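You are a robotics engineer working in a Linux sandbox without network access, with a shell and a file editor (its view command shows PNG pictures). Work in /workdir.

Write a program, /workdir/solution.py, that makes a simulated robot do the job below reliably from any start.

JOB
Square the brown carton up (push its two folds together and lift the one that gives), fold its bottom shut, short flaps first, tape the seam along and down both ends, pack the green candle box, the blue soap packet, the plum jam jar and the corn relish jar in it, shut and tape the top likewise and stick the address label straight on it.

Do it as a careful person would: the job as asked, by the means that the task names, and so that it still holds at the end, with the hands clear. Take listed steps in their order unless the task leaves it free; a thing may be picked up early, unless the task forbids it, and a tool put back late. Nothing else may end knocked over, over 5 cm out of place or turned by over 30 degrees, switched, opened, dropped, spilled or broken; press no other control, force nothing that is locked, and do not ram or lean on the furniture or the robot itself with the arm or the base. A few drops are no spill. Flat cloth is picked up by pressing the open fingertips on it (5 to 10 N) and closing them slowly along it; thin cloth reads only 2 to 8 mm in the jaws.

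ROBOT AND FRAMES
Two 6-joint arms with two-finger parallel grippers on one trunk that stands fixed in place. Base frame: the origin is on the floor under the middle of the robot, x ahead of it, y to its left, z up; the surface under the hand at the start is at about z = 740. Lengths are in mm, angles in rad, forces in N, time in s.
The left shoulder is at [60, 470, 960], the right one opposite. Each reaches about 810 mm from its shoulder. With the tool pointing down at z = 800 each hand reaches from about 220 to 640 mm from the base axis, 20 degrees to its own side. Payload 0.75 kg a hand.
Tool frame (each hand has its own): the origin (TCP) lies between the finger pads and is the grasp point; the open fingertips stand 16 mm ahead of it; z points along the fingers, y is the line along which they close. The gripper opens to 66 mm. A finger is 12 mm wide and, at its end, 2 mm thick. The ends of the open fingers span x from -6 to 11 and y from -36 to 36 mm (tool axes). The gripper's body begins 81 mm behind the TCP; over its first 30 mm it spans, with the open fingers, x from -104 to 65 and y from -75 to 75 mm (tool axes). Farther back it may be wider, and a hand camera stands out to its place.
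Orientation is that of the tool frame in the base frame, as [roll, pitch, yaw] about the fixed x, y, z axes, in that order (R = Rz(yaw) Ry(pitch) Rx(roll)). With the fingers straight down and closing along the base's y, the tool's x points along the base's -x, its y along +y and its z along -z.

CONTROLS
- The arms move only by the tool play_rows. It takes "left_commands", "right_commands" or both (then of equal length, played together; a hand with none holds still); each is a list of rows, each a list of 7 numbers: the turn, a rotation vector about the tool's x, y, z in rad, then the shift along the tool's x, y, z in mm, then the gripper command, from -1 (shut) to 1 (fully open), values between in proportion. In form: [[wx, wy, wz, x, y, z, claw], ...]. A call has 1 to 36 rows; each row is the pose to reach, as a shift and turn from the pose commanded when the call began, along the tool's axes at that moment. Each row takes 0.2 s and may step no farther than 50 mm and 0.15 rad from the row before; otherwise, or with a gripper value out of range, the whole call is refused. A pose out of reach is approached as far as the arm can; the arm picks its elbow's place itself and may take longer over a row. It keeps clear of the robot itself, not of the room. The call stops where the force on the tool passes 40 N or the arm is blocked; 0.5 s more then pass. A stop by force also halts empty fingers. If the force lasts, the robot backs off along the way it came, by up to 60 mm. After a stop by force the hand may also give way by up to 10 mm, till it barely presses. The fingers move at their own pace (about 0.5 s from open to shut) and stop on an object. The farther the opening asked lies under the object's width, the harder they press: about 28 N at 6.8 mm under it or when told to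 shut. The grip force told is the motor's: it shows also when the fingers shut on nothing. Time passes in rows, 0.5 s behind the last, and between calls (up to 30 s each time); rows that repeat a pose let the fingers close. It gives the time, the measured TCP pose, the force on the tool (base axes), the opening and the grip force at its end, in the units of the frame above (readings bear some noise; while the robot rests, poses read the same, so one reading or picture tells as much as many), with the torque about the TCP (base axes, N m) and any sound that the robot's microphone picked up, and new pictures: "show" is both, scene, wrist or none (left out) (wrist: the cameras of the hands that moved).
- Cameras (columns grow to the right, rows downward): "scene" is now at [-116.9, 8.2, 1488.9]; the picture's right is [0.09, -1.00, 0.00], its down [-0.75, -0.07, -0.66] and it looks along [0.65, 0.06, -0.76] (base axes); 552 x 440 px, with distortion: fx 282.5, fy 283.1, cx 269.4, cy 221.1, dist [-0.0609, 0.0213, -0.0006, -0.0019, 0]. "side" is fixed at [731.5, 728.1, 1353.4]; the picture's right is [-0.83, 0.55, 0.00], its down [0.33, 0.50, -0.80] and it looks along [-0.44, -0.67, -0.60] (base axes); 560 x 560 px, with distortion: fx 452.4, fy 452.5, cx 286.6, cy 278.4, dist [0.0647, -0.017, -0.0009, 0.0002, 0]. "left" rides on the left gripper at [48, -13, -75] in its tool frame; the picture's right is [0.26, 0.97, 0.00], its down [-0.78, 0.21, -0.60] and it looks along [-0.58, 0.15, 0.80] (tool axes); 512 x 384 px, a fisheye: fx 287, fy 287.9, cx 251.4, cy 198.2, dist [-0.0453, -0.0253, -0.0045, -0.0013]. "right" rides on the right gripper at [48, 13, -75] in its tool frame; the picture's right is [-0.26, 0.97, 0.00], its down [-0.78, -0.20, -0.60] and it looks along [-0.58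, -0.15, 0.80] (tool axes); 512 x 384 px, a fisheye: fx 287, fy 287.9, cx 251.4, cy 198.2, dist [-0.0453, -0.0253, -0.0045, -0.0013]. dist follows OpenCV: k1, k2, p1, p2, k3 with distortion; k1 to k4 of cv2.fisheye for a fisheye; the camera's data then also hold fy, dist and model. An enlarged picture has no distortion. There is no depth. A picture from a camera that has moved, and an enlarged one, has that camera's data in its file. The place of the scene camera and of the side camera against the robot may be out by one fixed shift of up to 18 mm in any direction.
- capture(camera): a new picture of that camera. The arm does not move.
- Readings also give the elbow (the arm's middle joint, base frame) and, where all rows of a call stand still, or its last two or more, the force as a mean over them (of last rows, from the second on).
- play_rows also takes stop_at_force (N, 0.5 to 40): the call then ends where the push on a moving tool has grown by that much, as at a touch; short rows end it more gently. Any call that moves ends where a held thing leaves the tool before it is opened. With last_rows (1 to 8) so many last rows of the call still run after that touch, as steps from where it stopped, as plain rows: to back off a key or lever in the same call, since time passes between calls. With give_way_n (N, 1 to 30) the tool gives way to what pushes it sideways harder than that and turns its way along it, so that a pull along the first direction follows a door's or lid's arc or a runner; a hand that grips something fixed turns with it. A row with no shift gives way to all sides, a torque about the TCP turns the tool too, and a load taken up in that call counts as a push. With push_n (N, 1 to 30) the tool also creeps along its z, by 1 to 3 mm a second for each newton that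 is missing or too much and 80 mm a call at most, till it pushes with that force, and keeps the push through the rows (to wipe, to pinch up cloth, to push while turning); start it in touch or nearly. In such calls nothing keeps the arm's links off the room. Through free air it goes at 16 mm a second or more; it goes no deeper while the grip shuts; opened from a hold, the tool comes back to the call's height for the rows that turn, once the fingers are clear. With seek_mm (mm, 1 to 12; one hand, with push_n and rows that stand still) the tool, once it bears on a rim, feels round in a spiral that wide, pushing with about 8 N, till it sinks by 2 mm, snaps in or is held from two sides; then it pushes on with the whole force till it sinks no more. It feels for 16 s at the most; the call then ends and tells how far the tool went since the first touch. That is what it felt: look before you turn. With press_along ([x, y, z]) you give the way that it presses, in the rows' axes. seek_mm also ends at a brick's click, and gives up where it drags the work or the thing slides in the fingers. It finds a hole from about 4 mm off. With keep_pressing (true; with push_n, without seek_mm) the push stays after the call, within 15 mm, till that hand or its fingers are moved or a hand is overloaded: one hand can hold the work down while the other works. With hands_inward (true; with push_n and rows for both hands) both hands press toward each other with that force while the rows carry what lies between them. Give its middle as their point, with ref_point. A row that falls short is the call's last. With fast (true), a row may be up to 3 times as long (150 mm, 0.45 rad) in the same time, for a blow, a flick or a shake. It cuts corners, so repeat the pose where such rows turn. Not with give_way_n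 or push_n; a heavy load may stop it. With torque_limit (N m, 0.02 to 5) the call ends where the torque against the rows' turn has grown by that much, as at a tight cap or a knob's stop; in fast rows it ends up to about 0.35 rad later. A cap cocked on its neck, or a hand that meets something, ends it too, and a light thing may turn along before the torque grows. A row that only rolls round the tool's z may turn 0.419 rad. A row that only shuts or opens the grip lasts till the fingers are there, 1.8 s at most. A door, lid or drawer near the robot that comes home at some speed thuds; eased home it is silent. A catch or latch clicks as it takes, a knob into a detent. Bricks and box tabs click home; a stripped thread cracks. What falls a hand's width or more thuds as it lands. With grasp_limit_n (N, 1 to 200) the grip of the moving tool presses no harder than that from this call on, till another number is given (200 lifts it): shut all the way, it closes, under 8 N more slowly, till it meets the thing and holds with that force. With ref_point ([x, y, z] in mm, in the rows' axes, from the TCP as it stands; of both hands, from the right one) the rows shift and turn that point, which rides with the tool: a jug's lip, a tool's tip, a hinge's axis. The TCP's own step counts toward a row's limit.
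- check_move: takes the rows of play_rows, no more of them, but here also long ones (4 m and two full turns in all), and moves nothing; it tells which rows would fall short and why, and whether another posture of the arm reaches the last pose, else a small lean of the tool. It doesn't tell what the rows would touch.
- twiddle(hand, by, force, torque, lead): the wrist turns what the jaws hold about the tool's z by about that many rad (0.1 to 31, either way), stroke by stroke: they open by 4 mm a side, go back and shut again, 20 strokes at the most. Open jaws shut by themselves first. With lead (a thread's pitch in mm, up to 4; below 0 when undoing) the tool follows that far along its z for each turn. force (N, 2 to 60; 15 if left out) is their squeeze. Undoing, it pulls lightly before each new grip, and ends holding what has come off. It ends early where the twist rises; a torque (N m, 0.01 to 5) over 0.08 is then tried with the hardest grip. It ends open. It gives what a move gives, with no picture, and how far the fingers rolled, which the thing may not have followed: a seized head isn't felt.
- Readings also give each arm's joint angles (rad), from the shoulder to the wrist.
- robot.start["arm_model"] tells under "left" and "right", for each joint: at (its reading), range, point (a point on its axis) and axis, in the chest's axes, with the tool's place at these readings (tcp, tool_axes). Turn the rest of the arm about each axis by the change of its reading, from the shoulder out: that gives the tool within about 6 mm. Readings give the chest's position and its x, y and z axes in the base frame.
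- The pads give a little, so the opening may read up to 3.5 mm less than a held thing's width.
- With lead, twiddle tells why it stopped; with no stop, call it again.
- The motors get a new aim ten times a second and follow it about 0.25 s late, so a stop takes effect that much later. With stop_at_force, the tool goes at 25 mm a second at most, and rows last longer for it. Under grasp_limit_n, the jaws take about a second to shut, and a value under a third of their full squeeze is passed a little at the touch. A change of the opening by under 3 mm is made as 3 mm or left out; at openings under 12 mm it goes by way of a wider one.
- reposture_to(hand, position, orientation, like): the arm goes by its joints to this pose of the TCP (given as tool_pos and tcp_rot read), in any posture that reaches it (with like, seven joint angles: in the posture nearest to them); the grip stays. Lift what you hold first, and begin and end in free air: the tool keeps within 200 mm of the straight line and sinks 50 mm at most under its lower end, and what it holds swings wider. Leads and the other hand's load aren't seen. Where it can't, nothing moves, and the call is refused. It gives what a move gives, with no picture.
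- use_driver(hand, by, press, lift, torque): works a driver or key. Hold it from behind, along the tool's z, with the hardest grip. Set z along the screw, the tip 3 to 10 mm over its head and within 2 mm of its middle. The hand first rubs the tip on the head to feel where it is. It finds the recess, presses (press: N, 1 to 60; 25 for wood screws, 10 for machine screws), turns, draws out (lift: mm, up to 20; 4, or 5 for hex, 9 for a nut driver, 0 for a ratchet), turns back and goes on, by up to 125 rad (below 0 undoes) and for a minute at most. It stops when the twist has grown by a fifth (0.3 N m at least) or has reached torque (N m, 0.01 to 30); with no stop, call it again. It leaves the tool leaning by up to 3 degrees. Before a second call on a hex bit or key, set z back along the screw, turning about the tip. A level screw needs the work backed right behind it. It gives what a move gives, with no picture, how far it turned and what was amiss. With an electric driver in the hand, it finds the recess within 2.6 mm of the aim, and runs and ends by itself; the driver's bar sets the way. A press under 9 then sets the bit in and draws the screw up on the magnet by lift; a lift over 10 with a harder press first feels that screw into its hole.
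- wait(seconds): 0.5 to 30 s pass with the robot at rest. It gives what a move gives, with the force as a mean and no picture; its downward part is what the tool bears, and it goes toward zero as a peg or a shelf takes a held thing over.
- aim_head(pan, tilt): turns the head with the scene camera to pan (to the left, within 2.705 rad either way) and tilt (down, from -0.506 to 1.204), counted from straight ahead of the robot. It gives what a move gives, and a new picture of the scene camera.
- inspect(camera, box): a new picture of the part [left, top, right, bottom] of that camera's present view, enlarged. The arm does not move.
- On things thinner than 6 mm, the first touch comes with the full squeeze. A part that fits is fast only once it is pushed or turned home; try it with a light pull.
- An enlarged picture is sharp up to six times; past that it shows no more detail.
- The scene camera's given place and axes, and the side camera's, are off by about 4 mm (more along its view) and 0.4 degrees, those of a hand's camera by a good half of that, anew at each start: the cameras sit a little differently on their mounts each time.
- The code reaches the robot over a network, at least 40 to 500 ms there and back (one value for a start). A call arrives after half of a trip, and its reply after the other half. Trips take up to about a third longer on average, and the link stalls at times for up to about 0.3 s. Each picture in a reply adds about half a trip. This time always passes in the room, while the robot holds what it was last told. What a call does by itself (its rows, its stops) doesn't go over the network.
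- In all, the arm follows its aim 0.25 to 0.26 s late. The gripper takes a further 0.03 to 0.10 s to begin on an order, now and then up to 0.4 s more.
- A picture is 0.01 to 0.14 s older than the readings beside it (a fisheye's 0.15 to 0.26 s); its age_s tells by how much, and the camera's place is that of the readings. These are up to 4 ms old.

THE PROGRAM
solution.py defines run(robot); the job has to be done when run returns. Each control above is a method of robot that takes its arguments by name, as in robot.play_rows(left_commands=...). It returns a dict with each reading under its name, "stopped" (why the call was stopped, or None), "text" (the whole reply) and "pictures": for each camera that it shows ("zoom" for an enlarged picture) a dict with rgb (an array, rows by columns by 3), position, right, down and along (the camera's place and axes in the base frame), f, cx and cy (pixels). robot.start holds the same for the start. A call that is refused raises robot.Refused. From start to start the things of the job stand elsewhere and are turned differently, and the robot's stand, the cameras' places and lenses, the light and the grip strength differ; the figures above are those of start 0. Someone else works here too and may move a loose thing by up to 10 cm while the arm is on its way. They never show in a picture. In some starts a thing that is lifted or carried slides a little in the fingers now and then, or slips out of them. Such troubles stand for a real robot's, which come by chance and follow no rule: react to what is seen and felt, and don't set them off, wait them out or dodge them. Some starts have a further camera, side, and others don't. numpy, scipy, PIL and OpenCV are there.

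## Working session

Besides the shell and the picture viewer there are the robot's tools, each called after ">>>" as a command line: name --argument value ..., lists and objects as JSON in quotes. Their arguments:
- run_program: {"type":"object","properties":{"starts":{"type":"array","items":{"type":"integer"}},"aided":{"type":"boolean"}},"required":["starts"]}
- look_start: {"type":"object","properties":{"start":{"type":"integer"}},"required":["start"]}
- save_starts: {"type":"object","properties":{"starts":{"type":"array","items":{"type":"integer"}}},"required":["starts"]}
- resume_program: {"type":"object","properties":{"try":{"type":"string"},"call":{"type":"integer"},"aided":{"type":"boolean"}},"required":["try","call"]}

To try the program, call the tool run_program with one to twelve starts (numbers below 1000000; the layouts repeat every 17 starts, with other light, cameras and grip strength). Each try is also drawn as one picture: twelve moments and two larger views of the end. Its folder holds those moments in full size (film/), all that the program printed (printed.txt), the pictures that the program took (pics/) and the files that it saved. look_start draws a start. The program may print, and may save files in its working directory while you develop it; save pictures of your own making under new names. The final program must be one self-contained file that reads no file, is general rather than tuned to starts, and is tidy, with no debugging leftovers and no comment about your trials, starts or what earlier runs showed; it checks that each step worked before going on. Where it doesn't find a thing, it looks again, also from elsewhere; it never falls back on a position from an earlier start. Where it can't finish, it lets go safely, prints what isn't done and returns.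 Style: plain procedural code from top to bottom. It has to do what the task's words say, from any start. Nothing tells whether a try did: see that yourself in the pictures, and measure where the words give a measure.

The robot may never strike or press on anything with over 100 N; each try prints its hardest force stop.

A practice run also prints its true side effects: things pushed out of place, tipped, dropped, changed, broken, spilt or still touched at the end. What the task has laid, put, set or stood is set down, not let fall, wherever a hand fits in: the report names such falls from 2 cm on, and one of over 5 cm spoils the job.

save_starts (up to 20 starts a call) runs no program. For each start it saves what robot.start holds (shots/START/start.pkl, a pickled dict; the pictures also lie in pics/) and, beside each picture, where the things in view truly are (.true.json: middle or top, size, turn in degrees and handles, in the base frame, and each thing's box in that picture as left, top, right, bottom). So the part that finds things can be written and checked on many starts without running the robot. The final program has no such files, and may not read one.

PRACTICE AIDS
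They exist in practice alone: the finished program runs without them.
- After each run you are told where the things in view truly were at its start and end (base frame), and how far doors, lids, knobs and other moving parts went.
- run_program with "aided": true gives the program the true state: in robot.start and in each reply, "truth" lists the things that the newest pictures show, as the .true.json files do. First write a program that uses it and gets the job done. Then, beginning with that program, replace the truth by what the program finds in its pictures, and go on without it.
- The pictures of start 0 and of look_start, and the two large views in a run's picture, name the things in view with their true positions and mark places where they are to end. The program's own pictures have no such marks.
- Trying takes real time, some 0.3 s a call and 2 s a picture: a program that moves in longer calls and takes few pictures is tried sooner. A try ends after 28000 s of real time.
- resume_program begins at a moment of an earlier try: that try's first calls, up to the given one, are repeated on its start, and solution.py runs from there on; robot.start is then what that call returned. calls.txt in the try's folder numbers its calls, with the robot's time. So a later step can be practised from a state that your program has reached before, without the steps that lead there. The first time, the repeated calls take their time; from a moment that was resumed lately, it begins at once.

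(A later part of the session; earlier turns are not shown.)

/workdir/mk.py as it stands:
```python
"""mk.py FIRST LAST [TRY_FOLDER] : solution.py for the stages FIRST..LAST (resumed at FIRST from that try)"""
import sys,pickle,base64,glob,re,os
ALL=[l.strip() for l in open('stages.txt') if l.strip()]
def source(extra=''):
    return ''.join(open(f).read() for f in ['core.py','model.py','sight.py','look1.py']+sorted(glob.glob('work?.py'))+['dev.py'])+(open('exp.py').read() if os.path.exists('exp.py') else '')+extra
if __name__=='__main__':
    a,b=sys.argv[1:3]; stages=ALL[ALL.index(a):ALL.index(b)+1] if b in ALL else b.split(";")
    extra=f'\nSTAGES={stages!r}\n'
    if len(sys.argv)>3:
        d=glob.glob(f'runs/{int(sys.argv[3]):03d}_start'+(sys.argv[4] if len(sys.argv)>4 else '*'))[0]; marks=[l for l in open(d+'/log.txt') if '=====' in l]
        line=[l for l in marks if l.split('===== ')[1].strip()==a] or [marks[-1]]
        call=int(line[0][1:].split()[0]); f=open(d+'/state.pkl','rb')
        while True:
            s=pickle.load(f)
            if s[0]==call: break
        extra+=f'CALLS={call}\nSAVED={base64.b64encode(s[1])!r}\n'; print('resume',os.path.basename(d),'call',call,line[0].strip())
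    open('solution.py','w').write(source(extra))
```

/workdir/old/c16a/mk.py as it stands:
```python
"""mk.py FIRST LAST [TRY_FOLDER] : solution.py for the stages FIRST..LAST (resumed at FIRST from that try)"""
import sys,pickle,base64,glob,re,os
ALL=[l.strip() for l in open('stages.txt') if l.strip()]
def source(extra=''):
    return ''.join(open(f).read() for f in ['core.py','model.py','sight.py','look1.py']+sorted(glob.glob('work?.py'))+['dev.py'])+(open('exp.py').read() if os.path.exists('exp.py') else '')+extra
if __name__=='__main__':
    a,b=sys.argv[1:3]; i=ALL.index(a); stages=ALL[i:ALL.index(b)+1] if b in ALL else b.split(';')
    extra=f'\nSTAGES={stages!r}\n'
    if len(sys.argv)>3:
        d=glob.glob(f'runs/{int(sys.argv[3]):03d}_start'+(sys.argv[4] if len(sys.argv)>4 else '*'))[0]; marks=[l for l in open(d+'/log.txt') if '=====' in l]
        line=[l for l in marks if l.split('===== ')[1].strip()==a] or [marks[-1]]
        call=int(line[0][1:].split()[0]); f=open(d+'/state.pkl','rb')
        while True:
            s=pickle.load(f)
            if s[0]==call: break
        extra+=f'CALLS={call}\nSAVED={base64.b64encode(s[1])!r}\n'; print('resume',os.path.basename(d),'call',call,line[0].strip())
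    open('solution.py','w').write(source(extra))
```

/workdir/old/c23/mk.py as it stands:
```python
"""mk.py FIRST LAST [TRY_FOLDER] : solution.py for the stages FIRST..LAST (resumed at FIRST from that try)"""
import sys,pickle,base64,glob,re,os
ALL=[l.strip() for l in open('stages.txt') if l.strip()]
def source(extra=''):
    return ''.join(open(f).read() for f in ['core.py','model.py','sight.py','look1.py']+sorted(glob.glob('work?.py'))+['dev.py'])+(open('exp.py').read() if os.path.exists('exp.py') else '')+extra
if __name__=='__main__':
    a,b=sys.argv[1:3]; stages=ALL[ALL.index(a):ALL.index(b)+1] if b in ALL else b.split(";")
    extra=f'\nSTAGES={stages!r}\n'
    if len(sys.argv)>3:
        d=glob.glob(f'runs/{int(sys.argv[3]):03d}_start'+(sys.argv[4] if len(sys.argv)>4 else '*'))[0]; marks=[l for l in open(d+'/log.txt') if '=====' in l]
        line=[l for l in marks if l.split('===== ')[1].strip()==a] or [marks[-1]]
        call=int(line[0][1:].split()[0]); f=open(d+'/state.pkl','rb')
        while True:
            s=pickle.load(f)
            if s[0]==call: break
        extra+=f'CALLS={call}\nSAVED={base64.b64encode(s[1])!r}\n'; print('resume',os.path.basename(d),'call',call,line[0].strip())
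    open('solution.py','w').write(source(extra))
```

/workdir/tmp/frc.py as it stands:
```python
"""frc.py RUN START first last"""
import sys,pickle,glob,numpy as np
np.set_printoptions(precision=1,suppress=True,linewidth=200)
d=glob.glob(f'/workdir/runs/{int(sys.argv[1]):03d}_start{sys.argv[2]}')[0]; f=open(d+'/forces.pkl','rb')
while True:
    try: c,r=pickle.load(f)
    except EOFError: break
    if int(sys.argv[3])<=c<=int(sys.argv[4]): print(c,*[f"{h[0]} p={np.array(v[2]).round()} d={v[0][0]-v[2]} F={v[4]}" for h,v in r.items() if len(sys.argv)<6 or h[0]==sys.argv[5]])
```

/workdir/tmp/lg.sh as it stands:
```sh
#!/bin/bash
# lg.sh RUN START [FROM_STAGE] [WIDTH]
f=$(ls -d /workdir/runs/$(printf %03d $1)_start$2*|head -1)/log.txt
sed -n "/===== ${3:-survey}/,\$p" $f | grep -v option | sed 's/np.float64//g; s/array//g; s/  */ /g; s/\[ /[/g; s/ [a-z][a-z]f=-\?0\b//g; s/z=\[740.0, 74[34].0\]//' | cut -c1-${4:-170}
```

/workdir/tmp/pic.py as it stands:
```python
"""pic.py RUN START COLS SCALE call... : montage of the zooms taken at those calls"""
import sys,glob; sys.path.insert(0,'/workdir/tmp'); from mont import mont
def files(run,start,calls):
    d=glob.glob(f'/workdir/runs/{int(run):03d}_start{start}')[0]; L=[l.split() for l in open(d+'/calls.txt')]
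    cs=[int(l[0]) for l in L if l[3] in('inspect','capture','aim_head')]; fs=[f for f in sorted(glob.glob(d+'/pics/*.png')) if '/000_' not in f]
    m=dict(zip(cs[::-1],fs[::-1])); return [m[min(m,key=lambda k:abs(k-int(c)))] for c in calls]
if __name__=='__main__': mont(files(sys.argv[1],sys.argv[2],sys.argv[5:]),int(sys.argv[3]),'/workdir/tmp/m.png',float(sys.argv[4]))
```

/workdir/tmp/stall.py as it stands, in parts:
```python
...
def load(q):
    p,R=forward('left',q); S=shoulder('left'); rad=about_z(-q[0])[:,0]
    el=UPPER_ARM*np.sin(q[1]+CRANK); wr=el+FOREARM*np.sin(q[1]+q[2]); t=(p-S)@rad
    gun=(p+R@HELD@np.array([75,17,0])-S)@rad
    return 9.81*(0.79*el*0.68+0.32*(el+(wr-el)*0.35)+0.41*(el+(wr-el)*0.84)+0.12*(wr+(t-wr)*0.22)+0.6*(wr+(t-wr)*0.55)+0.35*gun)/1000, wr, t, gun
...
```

View /workdir/tmp/m.png

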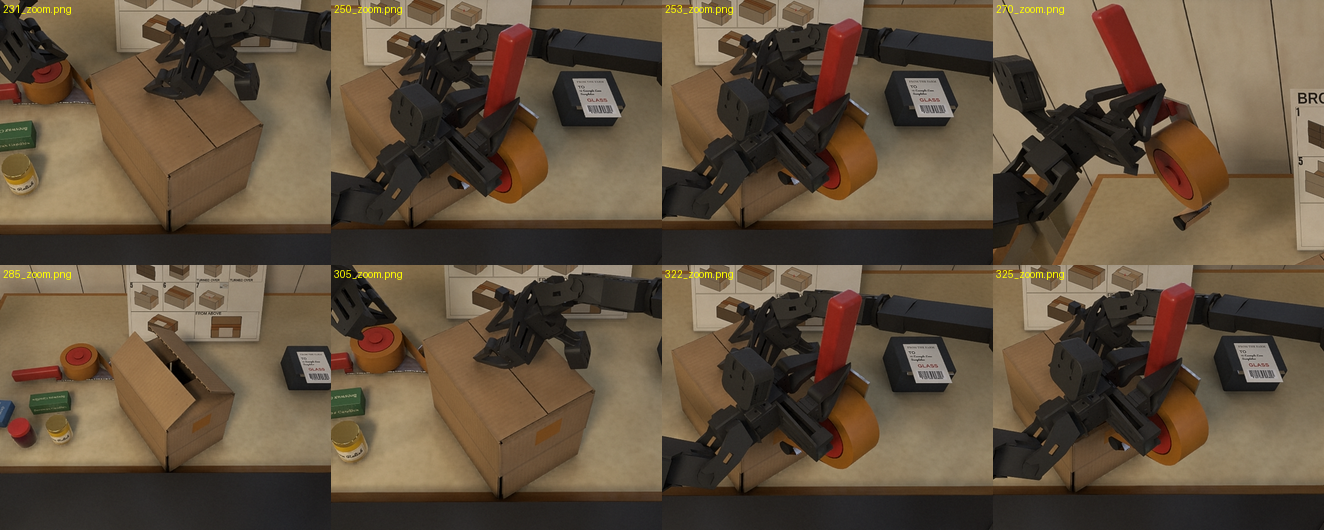

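>>> resume_program --try "120_start156" --call 225 --aided true

```text
start 156: the program ran to its end; ended at 472 s after 2 calls; force stops 0; side effects: farm carton back bottom is still touched; farm carton front bottom is still touched; farm tape gun is still touched; picture: runs/123_start156/film.png
truly, at the start (base frame, mm): brown carton middle [415.0, 5.0, 742.0], turned -90.0 degrees; green candle box middle [415.0, 325.0, 760.0], turned 98.0 degrees; brown carton inside top [370.0, 5.0, 828.0], turned -90.0 degrees; blue soap packet middle [410.0, 198.0, 755.0], turned -4.0 degrees; plum jam jar middle [311.0, 368.0, 773.0], turned 159.0 degrees; corn relish jar middle [305.0, 205.0, 773.0], turned -90.0 degrees; address label middle [495.0, -400.0, 815.0], turned -90.0 degrees; brown carton front bottom flap middle [321.0, 5.0, 742.0], turned to 0.0 degrees (shut 90.0, open 0.0); brown carton left bottom flap middle [325.0, 40.0, 749.0], turned to 0.0 degrees (shut 90.0, open 0.0); brown carton back bottom flap middle [321.0, -165.0, 752.0], turned to 0.0 degrees (shut 90.0, open 0.0); brown carton left wall middle [415.0, 40.0, 749.0], turned to 2.0 degrees (shut 90.0, open 0.0); brown carton back wall middle [415.0, -165.0, 752.0], turned to 178.0 degrees (shut 90.0, open 0.0); brown carton front top flap middle [509.0, 5.0, 742.0], turned to 0.0 degrees (shut 90.0, open 0.0); brown carton left top flap middle [505.0, 40.0, 749.0], turned to 0.0 degrees (shut 90.0, open 0.0); brown carton back top flap middle [509.0, -165.0, 752.0], turned to 0.0 degrees (shut 90.0, open 0.0); red tape gun middle [550.0, 306.0, 769.0], turned -82.0 degrees
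truly, at the end (base frame, mm): brown carton middle [322.0, 74.0, 876.0], turned -147.0 degrees; green candle box middle [415.0, 325.0, 760.0], turned 98.0 degrees; brown carton inside top [369.0, 1.0, 921.0], turned -147.0 degrees; blue soap packet middle [383.0, 452.0, 755.0], turned -4.0 degrees; plum jam jar middle [311.0, 368.0, 773.0], turned 159.0 degrees; corn relish jar middle [320.0, 278.0, 773.0], turned -91.0 degrees; address label middle [495.0, -400.0, 815.0], turned -90.0 degrees; brown carton left bottom flap middle [435.0, 44.0, 921.0], turned to 92.4 degrees (shut 90.0, open 0.0); brown carton back bottom flap middle [392.0, -36.0, 927.0], turned to 90.2 degrees (shut 90.0, open 0.0); brown carton front bottom flap middle [346.0, 38.0, 927.0], turned to 90.4 degrees (shut 90.0, open 0.0); red tape gun middle [212.0, -96.0, 1030.0], turned -86.0 degrees; brown carton left wall middle [471.0, 67.0, 876.0], turned to 89.5 degrees (shut 90.0, open 0.0); brown carton back wall middle [416.0, -72.0, 876.0], turned to 90.5 degrees (shut 90.0, open 0.0); brown carton right bottom flap middle [303.0, -42.0, 921.0], turned to 93.3 degrees (shut 90.0, open 0.0); brown carton left top flap middle [470.0, 67.0, 787.0], turned to 1.0 degrees (shut 90.0, open 0.0); brown carton right wall middle [267.0, -66.0, 876.0], turned to 89.5 degrees (shut 90.0, open 0.0)
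truly, parts that move: brown carton front bottom flap turns from 90 (shut) to 0 (open) degrees: 0 at the start, 0 to 90.5 on the way, 90.4 at the end; brown carton left bottom flap turns from 90 (shut) to 0 (open) degrees: 0 at the start, 0 to 93.1 on the way, 92.4 at the end; brown carton back bottom flap turns from 90 (shut) to 0 (open) degrees: 0 at the start, 0 to 90.4 on the way, 90.2 at the end; brown carton left wall turns from 90 (shut) to 0 (open) degrees: 2 at the start, 2 to 89.5 on the way, 89.5 at the end; brown carton back wall turns from 90 (shut) to 0 (open) degrees: 178 at the start, 90.5 to 178 on the way, 90.5 at the end; brown carton front top flap turns from 90 (shut) to 0 (open) degrees: 0 at the start, 0 to 0 on the way, 0 at the end; brown carton left top flap turns from 90 (shut) to 0 (open) degrees: 0 at the start, 0 to 1 on the way, 1 at the end; brown carton back top flap turns from 90 (shut) to 0 (open) degrees: 0 at the start, 0 to 0 on the way, 0 at the end
time: 470.8
left_tool_pos: [239.4, -82.8, 1085.2]
left_tcp_rot: [0.911, 1.234, -0.026]
left_contact_force: [-1.0, -2.7, -1.5]
left_wrist_torque: [-0.11, 0.35, -0.07]
left_finger_gap: 27.7
left_finger_force: 32.9
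left_joint angles: [1.4, 0.34, 0.0, 1.864, 0.541, -0.932, -0.707]
left_elbow: [87.0, 315.9, 1223.0]
right_tool_pos: [411.2, 21.5, 940.3]
right_tcp_rot: [3.119, -0.757, 1.318]
right_contact_force: [-1.1, -2.2, 4.1]
right_wrist_torque: [0.05, 0.02, 0.05]
right_finger_gap: 65.8
right_finger_force: 0.0
right_joint angles: [0.855, 0.503, 0.0, 1.438, 0.567, 0.562, 2.3]
right_elbow: [189.2, -321.1, 1194.0]
left joints allow a turn about the tool's z of: [2.269, -3.665]
chest position: [-0.1, -0.2, 959.9]
chest axes: [[1.0, 0.0, 0.0001], [0.0, 1.0, 0.0001], [-0.0001, -0.0001, 1.0]]
head pan, tilt: [-0.002, 0.902]
stops so far: 1
stopped in row 5 (left hand): the arm was blocked; the commanded pose is now the measured one
{'name': 'brown carton', 'centre': [322.0, 74.0, 876.0], 'size': [240.0, 101.0, 4.0], 'yaw': -147.0, 'tilt': 90, 'foot_top_z': [826.0, 927.0]}
{'name': 'red tape gun', 'centre': [212.0, -96.0, 1030.0], 'size': [307.0, 125.0, 58.0], 'yaw': -86.0, 'tilt': 92, 'foot_top_z': [875.0, 1186.0], 'handles': [[227.0, -83.0, 1124.0]]}
```

```bash
cd /workdir && cat tmp/ne.py | head -30; grep -l "blocked" runs/1[01]*/log.txt | head -30; grep -h "TROUBLE.*blocked" runs/1[01]*/log.txt runs/09*/log.txt | sed 's/the commanded pose is now the measured one//' | cut -c1-220 | head -20
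```

```text
import glob,sys,re,pickle,numpy as np
exec(open('/workdir/tmp/tp.py').read())
for d in sorted(sum([glob.glob(f'runs/{r}_start*') for r in sys.argv[1:]],[])):
    try: L=open(d+'/log.txt').read().split('\n'); F=dict(unpickle(d+'/forces.pkl'))
    except Exception as e: continue
    for i in [k for k,l in enumerate(L) if '===== tape_near_end' in l]:
        seg=[]
        for l in L[i+1:]:
            if '=====' in l: break
            seg.append(l)
        R=[l for l in seg if ' roller [' in l and 'lag' in l]
        first=[k for k,l in enumerate(R) if 'rip' in l]
        k=first[0] if first else len(R)-1
        cs=[int(l[1:].split()[0]) for l in R]
        ds=[np.linalg.norm(np.array(F[c]['left'][2])-np.array(F[c]['left'][0])) if 0 else 0 for c in cs if c in F]
        print(d[5:],'top' if '#' in L[i] else 'bot','steps',k if first else 'none',len(R),R[k].split('] ',1)[1][:80] if R else '')
runs/102_start87/log.txt
runs/102_start90/log.txt
runs/116_start134/log.txt
runs/118_start131/log.txt
[528 960.5] TROUBLE stopped in row 1 (left hand): the arm was blocked;  seal:2275 tape_seam:1852 g:2415 bring_gun:1722 aim_gun:1686 settle:315 play:275
[617 1288.9] TROUBLE stopped in row 2 (left hand): the arm was blocked;  seal:2275 tape_seam:1852 g:2415 bring_gun:1722 aim_gun:1685 move:282 play:275
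[240 470.9] TROUBLE stopped in row 3 (left hand): the arm was blocked;  seal:2445 tape_seam:1941 g:2598 tape_near_end:1830 roll:1761 move:282 play:275
[292 562.4] TROUBLE stopped in row 4 (left hand): the arm was blocked;  seal:2130 tape_seam:1741 g:2262 tape_far_end:1688 aim_gun:1625 move:282 play:275
[261 495.5] TROUBLE stopped in row 4 (left hand): the arm was blocked;  seal:2173 tape_seam:1784 g:2304 tape_far_end:1715 aim_gun:1647 move:282 play:275
[265 567.1] TROUBLE stopped in row 4 (left hand): the arm was blocked;  seal:2173 tape_seam:1784 g:2304 tape_far_end:1715 aim_gun:1647 move:282 play:275
[586 1151.3] TROUBLE stopped in row 3 (left hand): the arm was blocked (hand on something outside);  seal:2173 tape_seam:1784 g:2304 tape_far_end:1715 aim_gun:1647 move:282 play:275
[561 995.6] TROUBLE stopped in row 5 (left hand): the arm was blocked;  seal:2173 tape_seam:1784 g:2304 tape_far_end:1728 roll:1639 move:282 play:275
[677 1209.9] TROUBLE stopped in row 4 (left hand): the arm was blocked;  seal:2173 tape_seam:1784 g:2304 tape_far_end:1715 aim_gun:1647 move:282 play:275
[512 878.6] TROUBLE stopped in row 1 (left hand): the arm was blocked;  seal:2196 tape_seam:1799 g:2327 tape_far_end:1729 aim_gun:1658 settle:315 play:275
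[551 1051.7] TROUBLE stopped in row 1 (left hand): the arm was blocked;  seal:2196 tape_seam:1799 g:2327 tape_far_end:1729 aim_gun:1658 settle:315 play:275
[551 1107.4] TROUBLE stopped in row 7 (left hand): the arm was blocked;  seal:2196 tape_seam:1799 g:2327 tape_far_end:1732 roll:1649 move:282 play:275
[560 1122.2] TROUBLE stopped in row 3 (left hand): the arm was blocked;  seal:2196 tape_seam:1799 g:2327 tape_far_end:1729 aim_gun:1657 move:282 play:275
[613 1042.8] TROUBLE stopped in row 1 (left hand): the arm was blocked;  seal:2236 tape_seam:1815 g:2369 tape_along:1719 press_roller:1687 aim_gun:1672 settle:315 play:275
```

```bash
cd /workdir; bash tmp/lg.sh 116 134 tape_near_end | head -16; python3 tmp/frc.py 116 134 232 241 l; grep -n "blocked" runs/118_start131/log.txt | cut -c1-250;  python3 tmp/ne.py 116 118 119 121 | cut -c1-130
```

```text
[230 457.8] ===== tape_near_end()
[233 463.1] roller [-145. 5. -57.] lag [3, 1, 2] F [2, 4, 6] 21.8 
[234 464.6] roller [-131. 7. -58.] lag [11, 0, 4] F [8, 5, 8] 21.8 
[235 465.6] roller [-123. 7. -56.] lag [12, 0, 4] F [8, 6, 6] 22.4 
[236 466.6] roller [-111. 8. -54.] lag [12, 0, 4] F [8, 4, 7] 23.5 
[237 467.6] roller [-101. 9. -51.] lag [12, 0, 5] F [8, 3, 6] 24.5 
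[238 468.5] roller [-92. 11. -48.] lag [12, 0, 5] F [10, 3, 8] 25.5 
[239 469.6] roller [-86. 13. -44.] lag [15, -1, 6] F [10, 4, 6] 26.2 
[240 469.6] !! ['stopped in row 3 (left hand): the arm was blocked; the commanded pose is now the measured one']
[240 470.9] TROUBLE stopped in row 3 (left hand): the arm was blocked; the commanded pose is now the measured one seal:2445 tape_seam:1941 g:2598 tape_near_end:1830 roll:
[245 478.1] ===== put_gun_back()
[250 486.2] held [3. -1. 1. 1. -7. -0.] m 0.64 roller [353. 150. 24.] err c [3. -2. -5.] h [3. -1. -5.]
[252 488.7] !! ['stopped in row 20 (left hand): the force on the tool passed its limit at 40 N (the readings are from after the stop); the commanded pose is now the measu
[255 497.4] ===== put_gun_back()
[258 502.4] held [3. -1. 2. 1. -12. -0.] m 0.65 roller [358. 135. 30.] err c [2. -2. -5.] h [3. -1. -6.]
[261 510.1] !! ['stopped in row 10 (left hand): the force on the tool passed its limit at 44 N (the readings are from after the stop); the commanded pose is now the measu
232 l p=[ 220.  -93. 1107.] d=[-0.7 -1.   4.4] F=[0.8, -0.2, -1.7]
233 l p=[ 232.  -88. 1062.] d=[ 3.3  6.2 26.1] F=[0.6, -4.7, -6.3]
234 l p=[ 238.  -82. 1059.] d=[10.7  9.9 27.9] F=[-4.2, -8.2, -8.2]
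235 l p=[ 237.  -83. 1059.] d=[11.3 10.4 27.7] F=[-3.2, -8.9, -6.3]
236 l p=[ 237.  -83. 1059.] d=[11.4 10.6 27.7] F=[-4.5, -8.3, -7.0]
237 l p=[ 237.  -83. 1059.] d=[11.1 10.4 28. ] F=[-5.0, -6.6, -6.2]
238 l p=[ 237.  -83. 1058.] d=[11.6 10.9 28.8] F=[-6.2, -8.1, -7.8]
239 l p=[ 234.  -84. 1058.] d=[14.5 11.7 29. ] F=[-6.5, -8.6, -6.1]
240 l p=[ 230.  -85. 1057.] d=[19.  14.  77.8] F=[-0.7, -0.1, -3.8]
241 l p=[ 230.  -86. 1057.] d=[0.  0.3 0. ] F=[0.5, -0.6, -1.6]
295:[454 807.7] !! ['heard: snap', 'stopped in row 9 (left hand): the arm was blocked; the commanded pose is now the measured one']
116_start131 bot steps 1 4    roller [-131.    8.  -53.] lag [10, -2, -1] F [9, 5, 6] 22.0 heard: rip
116_start131 top steps 1 4    roller [-131.    6.  -37.] lag [9, -2, -1] F [7, 4, 7] 21.8 heard: rip
116_start132 bot steps 1 4    roller [-133.    8.  -52.] lag [11, -3, -3] F [7, 5, 5] 21.7 heard: rip
116_start132 top steps 1 4    roller [-135.    7.  -35.] lag [10, -3, -4] F [9, 6, 8] 22.0 heard: rip
116_start133 bot steps 7 9    roller [-61.  13.  12.] lag [13, -2, 1] F [7, -1, 9] 29.7 heard: rip
116_start133 top steps 3 6    roller [-106.    8.  -30.] lag [7, -3, -4] F [7, 4, 7] 23.9 heard: rip
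116_start134 bot steps none 7    roller [-86.  13. -44.] lag [15, -1, 6] F [10, 4, 6] 26.2 
116_start135 bot steps 3 6    roller [-104.    6.  -47.] lag [7, -1, -2] F [7, 5, 7] 24.2 heard: rip
116_start135 top steps 3 6    roller [-102.    7.  -29.] lag [7, -2, -5] F [7, 4, 6] 24.2 heard: rip
116_start136 bot steps 1 4    roller [-127.    7.  -54.] lag [7, -2, 0] F [7, 5, 5] 22.1 heard: rip
116_start136 top steps 1 4    roller [-129.    8.  -35.] lag [6, -4, -3] F [8, 5, 6] 22.1 heard: rip
116_start137 bot steps 3 6    roller [-105.    7.  -47.] lag [8, -1, -2] F [7, 3, 8] 24.2 heard: rip
116_start137 top steps 3 15    roller [-104.    9.  -29.] lag [7, -4, -4] F [6, 3, 7] 24.2 heard: rip
116_start138 bot steps 7 9    roller [-56.  17.  10.] lag [10, -2, 3] F [6, 0, 10] 30.4 heard: rip, rip
116_start138 top steps 4 7    roller [-88.   7. -25.] lag [7, -2, -4] F [7, 3, 8] 25.4 heard: rip
116_start139 bot steps 3 6    roller [-107.    7.  -47.] lag [9, 0, -2] F [6, 5, 5] 24.1 heard: rip
116_start139 top steps 3 6    roller [-102.    9.  -28.] lag [5, -4, -5] F [8, 5, 6] 24.4 heard: rip
116_start140 bot steps 7 9    roller [-68.  13.   5.] lag [15, 1, 7] F [8, 2, 8] 28.4 heard: rip
116_start140 top steps 1 4    roller [-131.    9.  -36.] lag [9, -4, -2] F [7, 5, 7] 21.6 heard: rip
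116_start141 bot steps 7 9    roller [-71.  17.  12.] lag [15, -6, 2] F [9, 0, 9] 28.2 heard: rip, rip
116_start141 top steps 1 4    roller [-129.    9.  -39.] lag [8, -4, 1] F [8, 4, 8] 21.8 heard: rip
116_start144 bot steps 1 4    roller [-133.    8.  -52.] lag [9, -2, -2] F [8, 6, 6] 22.0 heard: rip
116_start144 top steps 1 4    roller [-133.    7.  -38.] lag [11, -3, -1] F [8, 5, 7] 22.0 heard: rip
118_start131 bot steps 1 4    roller [-133.    7.  -45.] lag [9, -2, -1] F [9, 4, 6] 21.8 heard: rip
118_start131 bot steps 1 4    roller [-131.    9.  -44.] lag [10, -3, -1] F [7, 6, 6] 21.8 heard: rip
118_start131 bot steps 1 4    roller [-131.    7.  -42.] lag [8, -3, -3] F [8, 6, 7] 21.8 heard: rip
118_start131 bot steps 1 4    roller [-131.    8.  -45.] lag [10, -3, 0] F [8, 6, 5] 21.8 heard: rip
118_start131 bot steps 1 4    roller [-130.    9.  -43.] lag [9, -5, -2] F [9, 6, 7] 21.8 heard: rip
118_start131 bot steps 1 4    roller [-131.    7.  -46.] lag [11, -3, 1] F [8, 7, 6] 21.8 heard: rip
118_start133 bot steps 3 6    roller [-104.    8.  -39.] lag [8, -2, 0] F [6, 6, 6] 24.2 heard: rip
118_start134 bot steps 1 4    roller [-133.   10.  -45.] lag [11, -4, 0] F [8, 5, 6] 22.1 heard: rip
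118_start134 bot steps 1 4    roller [-132.   10.  -44.] lag [10, -5, -2] F [9, 5, 6] 21.8 heard: rip
118_start134 bot steps 1 4    roller [-133.    6.  -43.] lag [10, -1, -3] F [7, 7, 7] 21.8 heard: rip
118_start134 bot steps 1 4    roller [-130.    5.  -45.] lag [11, 0, 0] F [7, 5, 6] 21.8 heard: rip
118_start140 bot steps 1 4    roller [-133.   10.  -46.] lag [11, -4, 1] F [8, 4, 6] 21.8 heard: rip
118_start140 bot steps 1 4    roller [-134.    5.  -42.] lag [11, -1, -4] F [7, 5, 6] 21.8 heard: rip
118_start140 bot steps 1 4    roller [-135.    9.  -44.] lag [12, -3, -1] F [7, 5, 6] 21.8 heard: rip
118_start140 bot steps 2 5    roller [-122.    6.  -42.] lag [10, -2, -2] F [7, 5, 7] 22.2 heard: rip
119_start131 bot steps 1 4    roller [-132.    8.  -44.] lag [10, -2, -2] F [8, 6, 8] 21.8 heard: rip
119_start131 bot steps 1 4    roller [-132.    7.  -44.] lag [10, -2, -1] F [8, 6, 7] 21.8 heard: rip
119_start131 bot steps 1 4    roller [-132.    8.  -42.] lag [10, -4, -4] F [8, 6, 6] 21.8 heard: rip
119_start131 bot steps 1 4    roller [-133.    9.  -44.] lag [13, -5, -1] F [9, 6, 6] 21.8 heard: rip
119_start131 bot steps 2 5    roller [-121.    8.  -42.] lag [9, -3, -2] F [7, 5, 6] 22.1 heard: rip
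119_start131 top steps 1 4    roller [-131.    8.  -37.] lag [9, -3, -1] F [8, 5, 7] 21.8 heard: rip
119_start131 top steps 1 4    roller [-131.    6.  -38.] lag [9, -2, 0] F [7, 4, 9] 21.8 heard: rip
119_start131 top steps 2 5    roller [-124.    7.  -34.] lag [11, -3, -3] F [8, 4, 8] 22.1 heard: rip
119_start131 top steps 1 4    roller [-132.    6.  -37.] lag [10, -2, -2] F [8, 4, 7] 21.8 heard: rip
119_start131 top steps 1 4    roller [-130.    9.  -38.] lag [10, -4, 0] F [8, 6, 8] 21.8 heard: rip
119_start133 bot steps 3 6    roller [-106.   10.  -40.] lag [9, -3, -1] F [6, 4, 7] 24.2 heard: rip
119_start133 bot steps 3 6    roller [-105.    8.  -38.] lag [10, -2, -1] F [8, 5, 6] 24.2 heard: rip
119_start133 bot steps 3 6    roller [-104.    7.  -37.] lag [8, -3, -3] F [7, 5, 5] 24.2 heard: rip
119_start133 bot steps 3 6    roller [-108.    8.  -38.] lag [10, -3, -3] F [7, 5, 5] 23.9 heard: rip
119_start133 bot steps 4 7    roller [-91.   9. -33.] lag [7, -3, -3] F [7, 5, 7] 24.9 heard: rip
119_start133 top steps 3 6    roller [-104.    8.  -29.] lag [8, -4, -4] F [7, 4, 7] 24.1 heard: rip
119_start133 top steps 3 6    roller [-103.    7.  -30.] lag [8, -3, -3] F [7, 5, 7] 23.9 heard: rip
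119_start134 bot steps 1 4    roller [-134.    4.  -42.] lag [12, 1, -3] F [8, 6, 6] 21.8 heard: rip
119_start134 bot steps 1 4    roller [-133.    8.  -45.] lag [10, -3, -1] F [8, 5, 7] 21.8 heard: rip
119_start134 bot steps 1 4    roller [-135.    5.  -44.] lag [13, -2, -1] F [8, 6, 7] 21.8 heard: rip
119_start134 bot steps 1 4    roller [-134.    8.  -43.] lag [10, -3, -3] F [7, 7, 7] 21.8 heard: rip
119_start134 bot steps 1 4    roller [-131.    8.  -48.] lag [10, -2, 2] F [7, 7, 6] 21.8 heard: rip
119_start134 top steps 1 4    roller [-133.    6.  -35.] lag [10, -4, -3] F [7, 5, 8] 21.8 heard: rip
119_start134 top steps 1 4    roller [-133.    9.  -38.] lag [10, -4, -1] F [8, 4, 9] 21.8 heard: rip
119_start134 top steps 1 4    roller [-132.    9.  -32.] lag [9, -5, -6] F [8, 7, 7] 21.8 heard: rip
119_start134 top steps 1 4    roller [-132.    7.  -39.] lag [10, -2, 1] F [8, 5, 7] 21.8 heard: rip
119_start140 bot steps 1 4    roller [-132.    6.  -43.] lag [11, -2, -2] F [7, 3, 6] 21.6 heard: rip
119_start140 bot steps 1 4    roller [-132.    9.  -43.] lag [10, -3, -2] F [7, 5, 6] 21.6 heard: rip
119_start140 bot steps 1 4    roller [-132.    9.  -48.] lag [10, -3, 3] F [8, 4, 7] 21.8 heard: rip
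119_start140 bot steps 1 4    roller [-132.    9.  -44.] lag [12, -5, -1] F [8, 6, 6] 21.8 heard: rip
119_start140 bot steps 2 5    roller [-123.    7.  -43.] lag [10, -2, -1] F [8, 5, 6] 22.2 heard: rip
119_start140 top steps 1 4    roller [-134.    7.  -35.] lag [12, -4, -4] F [7, 5, 7] 21.6 heard: rip
119_start140 top steps 1 4    roller [-132.    7.  -36.] lag [10, -3, -2] F [7, 4, 7] 21.6 heard: rip
119_start140 top steps 1 4    roller [-131.    8.  -36.] lag [10, -4, -2] F [7, 4, 7] 21.6 heard: rip
119_start140 top steps 2 5    roller [-123.    6.  -36.] lag [11, -1, -1] F [8, 5, 8] 22.4 heard: rip
119_start140 top steps 1 4    roller [-132.    9.  -39.] lag [10, -4, 1] F [8, 5, 8] 21.6 heard: rip
121_start156 bot steps 1 4    roller [-133.    8.  -45.] lag [11, -4, 0] F [8, 5, 7] 21.8 heard: rip
121_start157 bot steps 1 4    roller [-133.    7.  -45.] lag [11, -2, 0] F [7, 5, 7] 21.8 heard: rip
121_start164 bot steps 2 5    roller [-120.    7.  -43.] lag [9, -1, 0] F [7, 5, 7] 23.2 heard: rip
```

```bash
cd /workdir && grep -n "DRY" core.py model.py sight.py look1.py work?.py; echo; grep -n "twist > 20\|more > 6\|force > 10\|sunk > 30\|'rip' not\|least > force\|before\[h\] for h" fallback_120.py
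```

```text
work1.py:146:    if -26 < span() - before < -6 and lag('left', Z) > -5 and (push('right', u) > 4 or DRY):
work2.py:185:        if lag('left', -Z) - least > force * give('left', Z) or (DRY and c < -8):
work2.py:222:            if 'rip' in roll(on_near_wall(-127, low, twist), step=4) or DRY and twist > 20:
work2.py:226:        if 'rip' in heard or more > 6 or DRY:
work2.py:241:        if 'rip' not in roll(on_seam(a, c)) and not DRY:
work2.py:274:            if sunk > 30 or c + lag('left', -Z) < -7 and lag('left', -u) - free > 5 + (118 - deep) / 5 or (DRY and c < -5):
work2.py:277:        if 'rip' in heard and lag('left', -Z) < 9.5 or sunk > 30 or force > 10 or DRY:
work3.py:85:        if sum(lag(h, inward[h]) - before[h] for h in HANDS) > 7 or DRY:

1775:        if lag('left', -Z) - least > force * give('left', Z):
1812:            if 'rip' in roll(on_near_wall(-127, low, twist), step=4) and twist > 20:
1816:        if 'rip' in heard or more > 6:
1831:        if 'rip' not in roll(on_seam(a, c)):
1864:            if sunk > 30 or c + lag('left', -Z) < -7 and lag('left', -u) - free > 5 + (118 - deep) / 5:
1867:        if 'rip' in heard and lag('left', -Z) < 9.5 or sunk > 30 or force > 10:
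2013:        if sum(lag(h, inward[h]) - before[h] for h in HANDS) > 7:
```

```bash
cd /workdir && python3 tmp/frc.py 116 134 238 243 r; echo; python3 tmp/frc.py 116 134 262 285 r | cut -c1-110; echo; python3 tmp/frc.py 118 131 452 456 r; grep -h "stopped" runs/11[5-9]*/log.txt | grep '!!' | cut -c1-120 | head -30; cat tmp/tp.py
```

```text
238 r p=[412.  27. 938.] d=[-13.9  -7.9 -43.9] F=[9.1, 6.8, 20.5]
239 r p=[412.  27. 938.] d=[-14.   -7.8 -43.9] F=[9.6, 5.7, 20.3]
240 r p=[412.  27. 938.] d=[-14.   -8.  -44.1] F=[-1.7, -2.0, 5.0]
241 r p=[416.  10. 987.] d=[-11.4  -2.8 -29.4] F=[5.3, 6.4, -0.4]
242 r p=[ 415.    6. 1039.] d=[ -8.2   2.5 -24.1] F=[-0.6, 0.1, -3.1]
243 r p=[ 416.    6. 1040.] d=[ -8.5   3.2 -25.3] F=[-1.6, -0.5, -3.2]

262 r p=[ 416.    5. 1040.] d=[ -8.8   3.5 -25.4] F=[-0.5, -1.4, -0.3]
263 r p=[ 416.    5. 1040.] d=[ -8.8   3.5 -25.4] F=[-1.0, -0.1, -1.9]
264 r p=[ 416.    5. 1040.] d=[ -8.8   3.5 -25.4] F=[-0.7, -1.0, -0.1]
265 r p=[ 416.    5. 1040.] d=[ -8.8   3.5 -25.4] F=[-1.1, -0.8, -0.8]
267 r p=[ 416.    5. 1040.] d=[ -8.8   3.5 -25.4] F=[-0.9, -0.6, -1.4]
268 r p=[ 416.    5. 1040.] d=[ -8.8   3.5 -25.4] F=[-1.0, -1.2, -1.4]
269 r p=[ 416.    5. 1040.] d=[ -8.8   3.5 -25.4] F=[-1.1, -0.7, 0.0]
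270 r p=[ 416.    5. 1040.] d=[ -8.8   3.5 -25.4] F=[0.1, -1.4, -0.3]
271 r p=[ 416.    5. 1040.] d=[ -8.8   3.5 -25.4] F=[-1.4, -1.2, -0.6]
272 r p=[ 416.    5. 1040.] d=[ -8.8   3.5 -25.4] F=[-0.3, -0.6, -0.5]
273 r p=[ 416.    5. 1040.] d=[ -8.8   3.5 -25.4] F=[-0.9, -0.6, -0.5]
274 r p=[ 416.    5. 1040.] d=[ -8.8   3.5 -25.4] F=[-1.3, -0.7, -0.5]
275 r p=[ 294. -546. 1070.] d=[10.   4.8 18.5] F=[3.4, -0.6, 1.3]
276 r p=[ 293. -546. 1070.] d=[10.8  5.  18.6] F=[4.1, -0.3, 1.7]
277 r p=[ 293. -546. 1070.] d=[10.8  5.  18.6] F=[4.7, -0.3, 1.4]
284 r p=[ 293. -546. 1070.] d=[10.8  5.  18.6] F=[4.0, -0.5, 2.0]

452 r p=[448.  25. 993.] d=[ 1.1  0.1 23.1] F=[-0.8, -0.7, -2.7]
453 r p=[448.  25. 993.] d=[ 1.1  0.1 23.1] F=[-0.7, 0.4, -3.5]
454 r p=[452.  24. 996.] d=[-2.4  0.9 20.3] F=[3.6, 2.1, 0.1]
455 r p=[446.  28. 996.] d=[ 3.  -3.3 20.1] F=[1.4, 2.0, 1.3]
456 r p=[446.  28. 996.] d=[ 3.  -3.3 20.1] F=[2.8, 2.3, 0.9]
[240 469.6] !! ['stopped in row 3 (left hand): the arm was blocked; the commanded pose is now the measured one']
[252 488.7] !! ['stopped in row 20 (left hand): the force on the tool passed its limit at 40 N (the readings are from af
[261 510.1] !! ['stopped in row 10 (left hand): the force on the tool passed its limit at 44 N (the readings are from af
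[269 530.3] !! ['stopped in row 16 (left hand): the force on the tool passed its limit at 46 N (the readings are from af
[182 348.5] !! ['stopped in row 1 (left hand): the held thing left the tool; the commanded pose is now the measured one'
[248 435.4] !! ['stopped in row 1 (left hand): the held thing left the tool; the commanded pose is now the measured one'
[516 946.5] !! ['stopped in row 6 (right hand): the held thing left the tool; the commanded pose is now the measured one
[70 139.0] !! ['stopped in row 1 (left hand): the force on the tool passed its limit at 40 N (the readings are from afte
[454 807.7] !! ['heard: snap', 'stopped in row 9 (left hand): the arm was blocked; the commanded pose is now the measure
[170 308.5] !! ['stopped in row 1 (left hand): the held thing left the tool; the commanded pose is now the measured one'
[436 838.4] !! ['stopped in row 13 (left hand): the held thing left the tool; the commanded pose is now the measured one
[772 1459.6] !! ['stopped in row 5 (left hand): the held thing left the tool; the commanded pose is now the measured one
[810 1520.2] !! ['stopped in row 6 (left hand): the held thing left the tool; the commanded pose is now the measured one
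[996 1862.1] !! ['heard: thud', 'stopped in row 5 (left hand): the held thing left the tool; the commanded pose is now t
"""offline: pictures of a run with the program's state at that time"""
import sys; sys.path.insert(0,'/workdir'); sys.path.insert(0,'/workdir/tmp')
import mk,glob,json,pickle,numpy as np,cv2
from pic import files
exec(compile(mk.source(),'sol','exec'))
def log(*a): print(*a)
def unpickle(f):
    f=open(f,'rb')
    while True:
        try: yield pickle.load(f)
        except EOFError: return
def shots(run,start):
    S=list(_shots(run,start)); CASTS.clear()
    for x in S[:18]:
        cam=files(run,start,[x[0]])[0].split('_')[-1][:-4]
        if cam not in CASTS: x[4]()
    return S
def _shots(run,start):
    d=glob.glob(f'/workdir/runs/{run:03d}_start{start}')[0]
    for call,stage,truth,arms,box in unpickle(d+'/truth.pkl'):
        def get(call=call,box=box):
            f=files(run,start,[call])[0]; raw=json.load(open(f[:-3]+'json')); raw['rgb']=cv2.imread(f)[...,::-1].copy()
            from vis import load
            cam=f.split('_')[-1][:-4]; p=develop({'pictures':{cam:load(f) if 'position' not in raw else raw}},cam); WORLD.update(blocks={},things=dict(box['things']),box=dict(box)); ERRORS.update(box['errors'])
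            return moved(p,p['position'],ERRORS['scene']) if 'zoom' in f else p
        yield call,stage,{t['name']:t for t in truth},box,get
def state(run,start,call):
    for c,b in unpickle(glob.glob(f'/workdir/runs/{run:03d}_start{start}')[0]+'/state.pkl'):
        if c==call: a,w,e=pickle.loads(b); ARM.update(a); WORLD.clear(); WORLD.update(w); ERRORS.update(e); LINK['stage']=''; return
    raise KeyError(call)
```

```bash
cd /workdir && cat > tmp/st.py <<'EOF'
import glob,pickle,numpy as np
np.set_printoptions(precision=0,suppress=True,linewidth=200)
def unp(f):
    f=open(f,'rb')
    while True:
        try: yield pickle.load(f)
        except EOFError: return
for d in sorted(glob.glob('runs/1[01]*_start*')):
    try: L=[l for l in open(d+'/log.txt') if '!!' in l and 'stopped in' in l]; F=dict(unp(d+'/forces.pkl')) if L else {}
    except Exception: continue
    for l in L:
        c=int(l[1:].split()[0]); o='right' if '(left' in l else 'left'
        if c not in F: continue
        ks=sorted(F); i=ks.index(c)
        if i==0 or i+1>=len(ks): continue
        a,b,n=F[ks[i-1]][o],F[c][o],F[ks[i+1]][o]
        if np.linalg.norm(a[0][0]-b[0][0])>0.01: continue
        if np.linalg.norm(a[4])<7: continue
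        print(d[5:],c,l.split('): ')[1][:18],o[0],'d',a[0][0]-a[2],'F',np.array(a[4]),'->',np.array(b[4]),np.array(n[4]),'dp',np.array(b[2])-a[2])
EOF
python3 tmp/st.py | cut -c1-170 | head -50
```

```text
102_start87 528 the arm was blocke r d [-10.  -3. -16.] F [6. 3. 7.] -> [-2. -2.  5.] [ 5.  6. -1.] dp [0. 0. 0.]
102_start89 698 the held thing lef r d [ -0.  -3. -20.] F [ 2.  2. 10.] -> [-0. -1.  3.] [7. 8. 0.] dp [0. 0. 0.]
102_start90 170 the force on the t l d [-7. -2. 11.] F [ 7. -2.  0.] -> [ 2. -2.  2.] [-0. -1.  1.] dp [-1. -1.  1.]
102_start90 218 the held thing lef l d [-10.  -5.  17.] F [-6.  4. -3.] -> [ 6. -4.  2.] [-2.  1. -1.] dp [ 0. -0. -1.]
102_start90 617 the arm was blocke r d [ -9.  -6. -17.] F [8. 5. 9.] -> [-2. -1.  6.] [ 5.  6. -1.] dp [0. 0. 0.]
106_start96 195 the held thing lef l d [-1. -2.  4.] F [-6.  4. -3.] -> [-4.  2. -2.] [-3.  4. -2.] dp [-0.  0. -0.]
107_start205 163 the held thing lef l d [-1. -1. -1.] F [-7.  5. -3.] -> [-3.  1. -1.] [-2.  2. -1.] dp [-0. -0. -0.]
107_start210 191 the held thing lef l d [-2. -1.  2.] F [-8.  5. -2.] -> [-6.  4. -4.] [-6.  4. -3.] dp [-0.  0.  0.]
107_start212 471 the held thing lef r d [ -9.  -0. -11.] F [5. 2. 6.] -> [-3. -5.  6.] [ 4.  7. -0.] dp [-0.  0.  0.]
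109_start218 437 the held thing lef l d [ -5.   5. -14.] F [ 4. -3.  6.] -> [-1.  0.  3.] [1. 1. 3.] dp [ 0.  1. -1.]
109_start224 179 the held thing lef l d [-1. -1.  3.] F [-6.  3. -3.] -> [-2.  2. -0.] [-2.  2. -2.] dp [ 0.  0. -0.]
112_start122 492 the held thing lef r d [-11.  -3. -13.] F [8. 4. 8.] -> [-3. -2.  4.] [ 4.  6. -0.] dp [0. 0. 0.]
112_start122 524 the held thing lef r d [-20.  -5. -27.] F [4. 3. 8.] -> [ 0. -1.  3.] [4. 6. 0.] dp [0. 1. 1.]
116_start134 240 the arm was blocke r d [-14.  -8. -44.] F [10.  6. 20.] -> [-2. -2.  5.] [ 5.  6. -0.] dp [0. 0. 0.]
116_start139 248 the held thing lef r d [ 1.  2. -5.] F [-5. -5.  1.] -> [ 0. -1.  0.] [ 2. -1. -1.] dp [-0. -0. -0.]
116_start139 516 the held thing lef l d [ -6.   6. -17.] F [ 4. -3.  6.] -> [-1.  0.  2.] [-0. -0.  2.] dp [-2. -0. -2.]
119_start133 436 the held thing lef r d [-5. -3. -9.] F [4. 3. 6.] -> [-0. -1.  5.] [ 4.  5. -1.] dp [-0.  0.  0.]
```

```bash
cd /workdir && grep -h "out of reach" runs/1[01]*/log.txt | cut -c1-300 | head -5; grep -c "out of reach" runs/11[4-9]*/log.txt | grep -v ":0"; sed -e "s/'stopped in' in l/'out of reach' in l/; s/'(left' in l/'left hand' in l/; s/l.split('): ')\[1\]\[:18\]/''/; s/<7/<5/" tmp/st.py > tmp/st2.py; python3 tmp/st2.py | head
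```

```text
[308 614.6] !! ["left hand out of reach, approached as far as the arm can: row 28 (row 28: the arm can't take that pose from this posture; short by 21.0 mm and 0.105 rad)"]
[170 269.7] !! ["right hand out of reach, approached as far as the arm can: row 1 (row 1: the arm can't take that pose from this posture; short by 0.0 mm and 0.052 rad)"]
[544 989.7] !! ["right hand out of reach, approached as far as the arm can: row 15 (row 15: the arm can't take that pose from this posture; short by 20.0 mm and 0.105 rad)"]
[565 1039.0] !! ["left hand out of reach, approached as far as the arm can: row 13 (row 13: the arm can't take that pose from this posture; short by 9.0 mm and 0.052 rad)"]
[456 926.3] !! ["left hand out of reach, approached as far as the arm can: row 4 (row 4: the arm can't take that pose from this posture; short by 16.0 mm and 0.087 rad)"]
runs/116_start140/log.txt:2
runs/116_start141/log.txt:1
runs/119_start133/log.txt:1
runs/119_start134/log.txt:12
102_start101 308  r d [ 16. -12.  20.] F [  3.  12. -10.] -> [  4.  11. -11.] [  3.  12. -10.] dp [ 0. -0.  0.]
102_start78 170  l d [-4.  0.  4.] F [4. 2. 2.] -> [5. 1. 3.] [4. 1. 2.] dp [-0.  0.  0.]
102_start87 565  r d [-16.  -2. -22.] F [8. 4. 6.] -> [6. 4. 8.] [8. 4. 7.] dp [0. 0. 0.]
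102_start90 456  r d [ 3. -3. 12.] F [ 4.  2. -3.] -> [ 4.  2. -4.] [ 4.  2. -3.] dp [0. 0. 0.]
102_start90 457  r d [ 3. -3. 12.] F [ 4.  2. -4.] -> [ 4.  2. -3.] [ 4.  1. -3.] dp [0. 0. 0.]
102_start90 636  r d [ 2.  2. 17.] F [ 5. -1.  2.] -> [ 4. -0.  2.] [ 5. -2.  2.] dp [-1. -0. -0.]
106_start103 567  r d [-1. -1.  5.] F [ 2.  4. -2.] -> [ 1.  3. -1.] [ 2.  4. -2.] dp [-0. -0. -0.]
106_start90 360  r d [-1.  1.  2.] F [ 4. -1.  3.] -> [ 4. -1.  2.] [ 4. -1.  2.] dp [0. 0. 0.]
106_start96 223  r d [-6. -1. -5.] F [6. 4. 6.] -> [6. 5. 7.] [5. 4. 7.] dp [ 0. -0.  0.]
107_start209 567  r d [-2.  2. 11.] F [ 2.  5. -2.] -> [ 1.  4. -2.] [ 3.  5. -2.] dp [0. 0. 0.]
```

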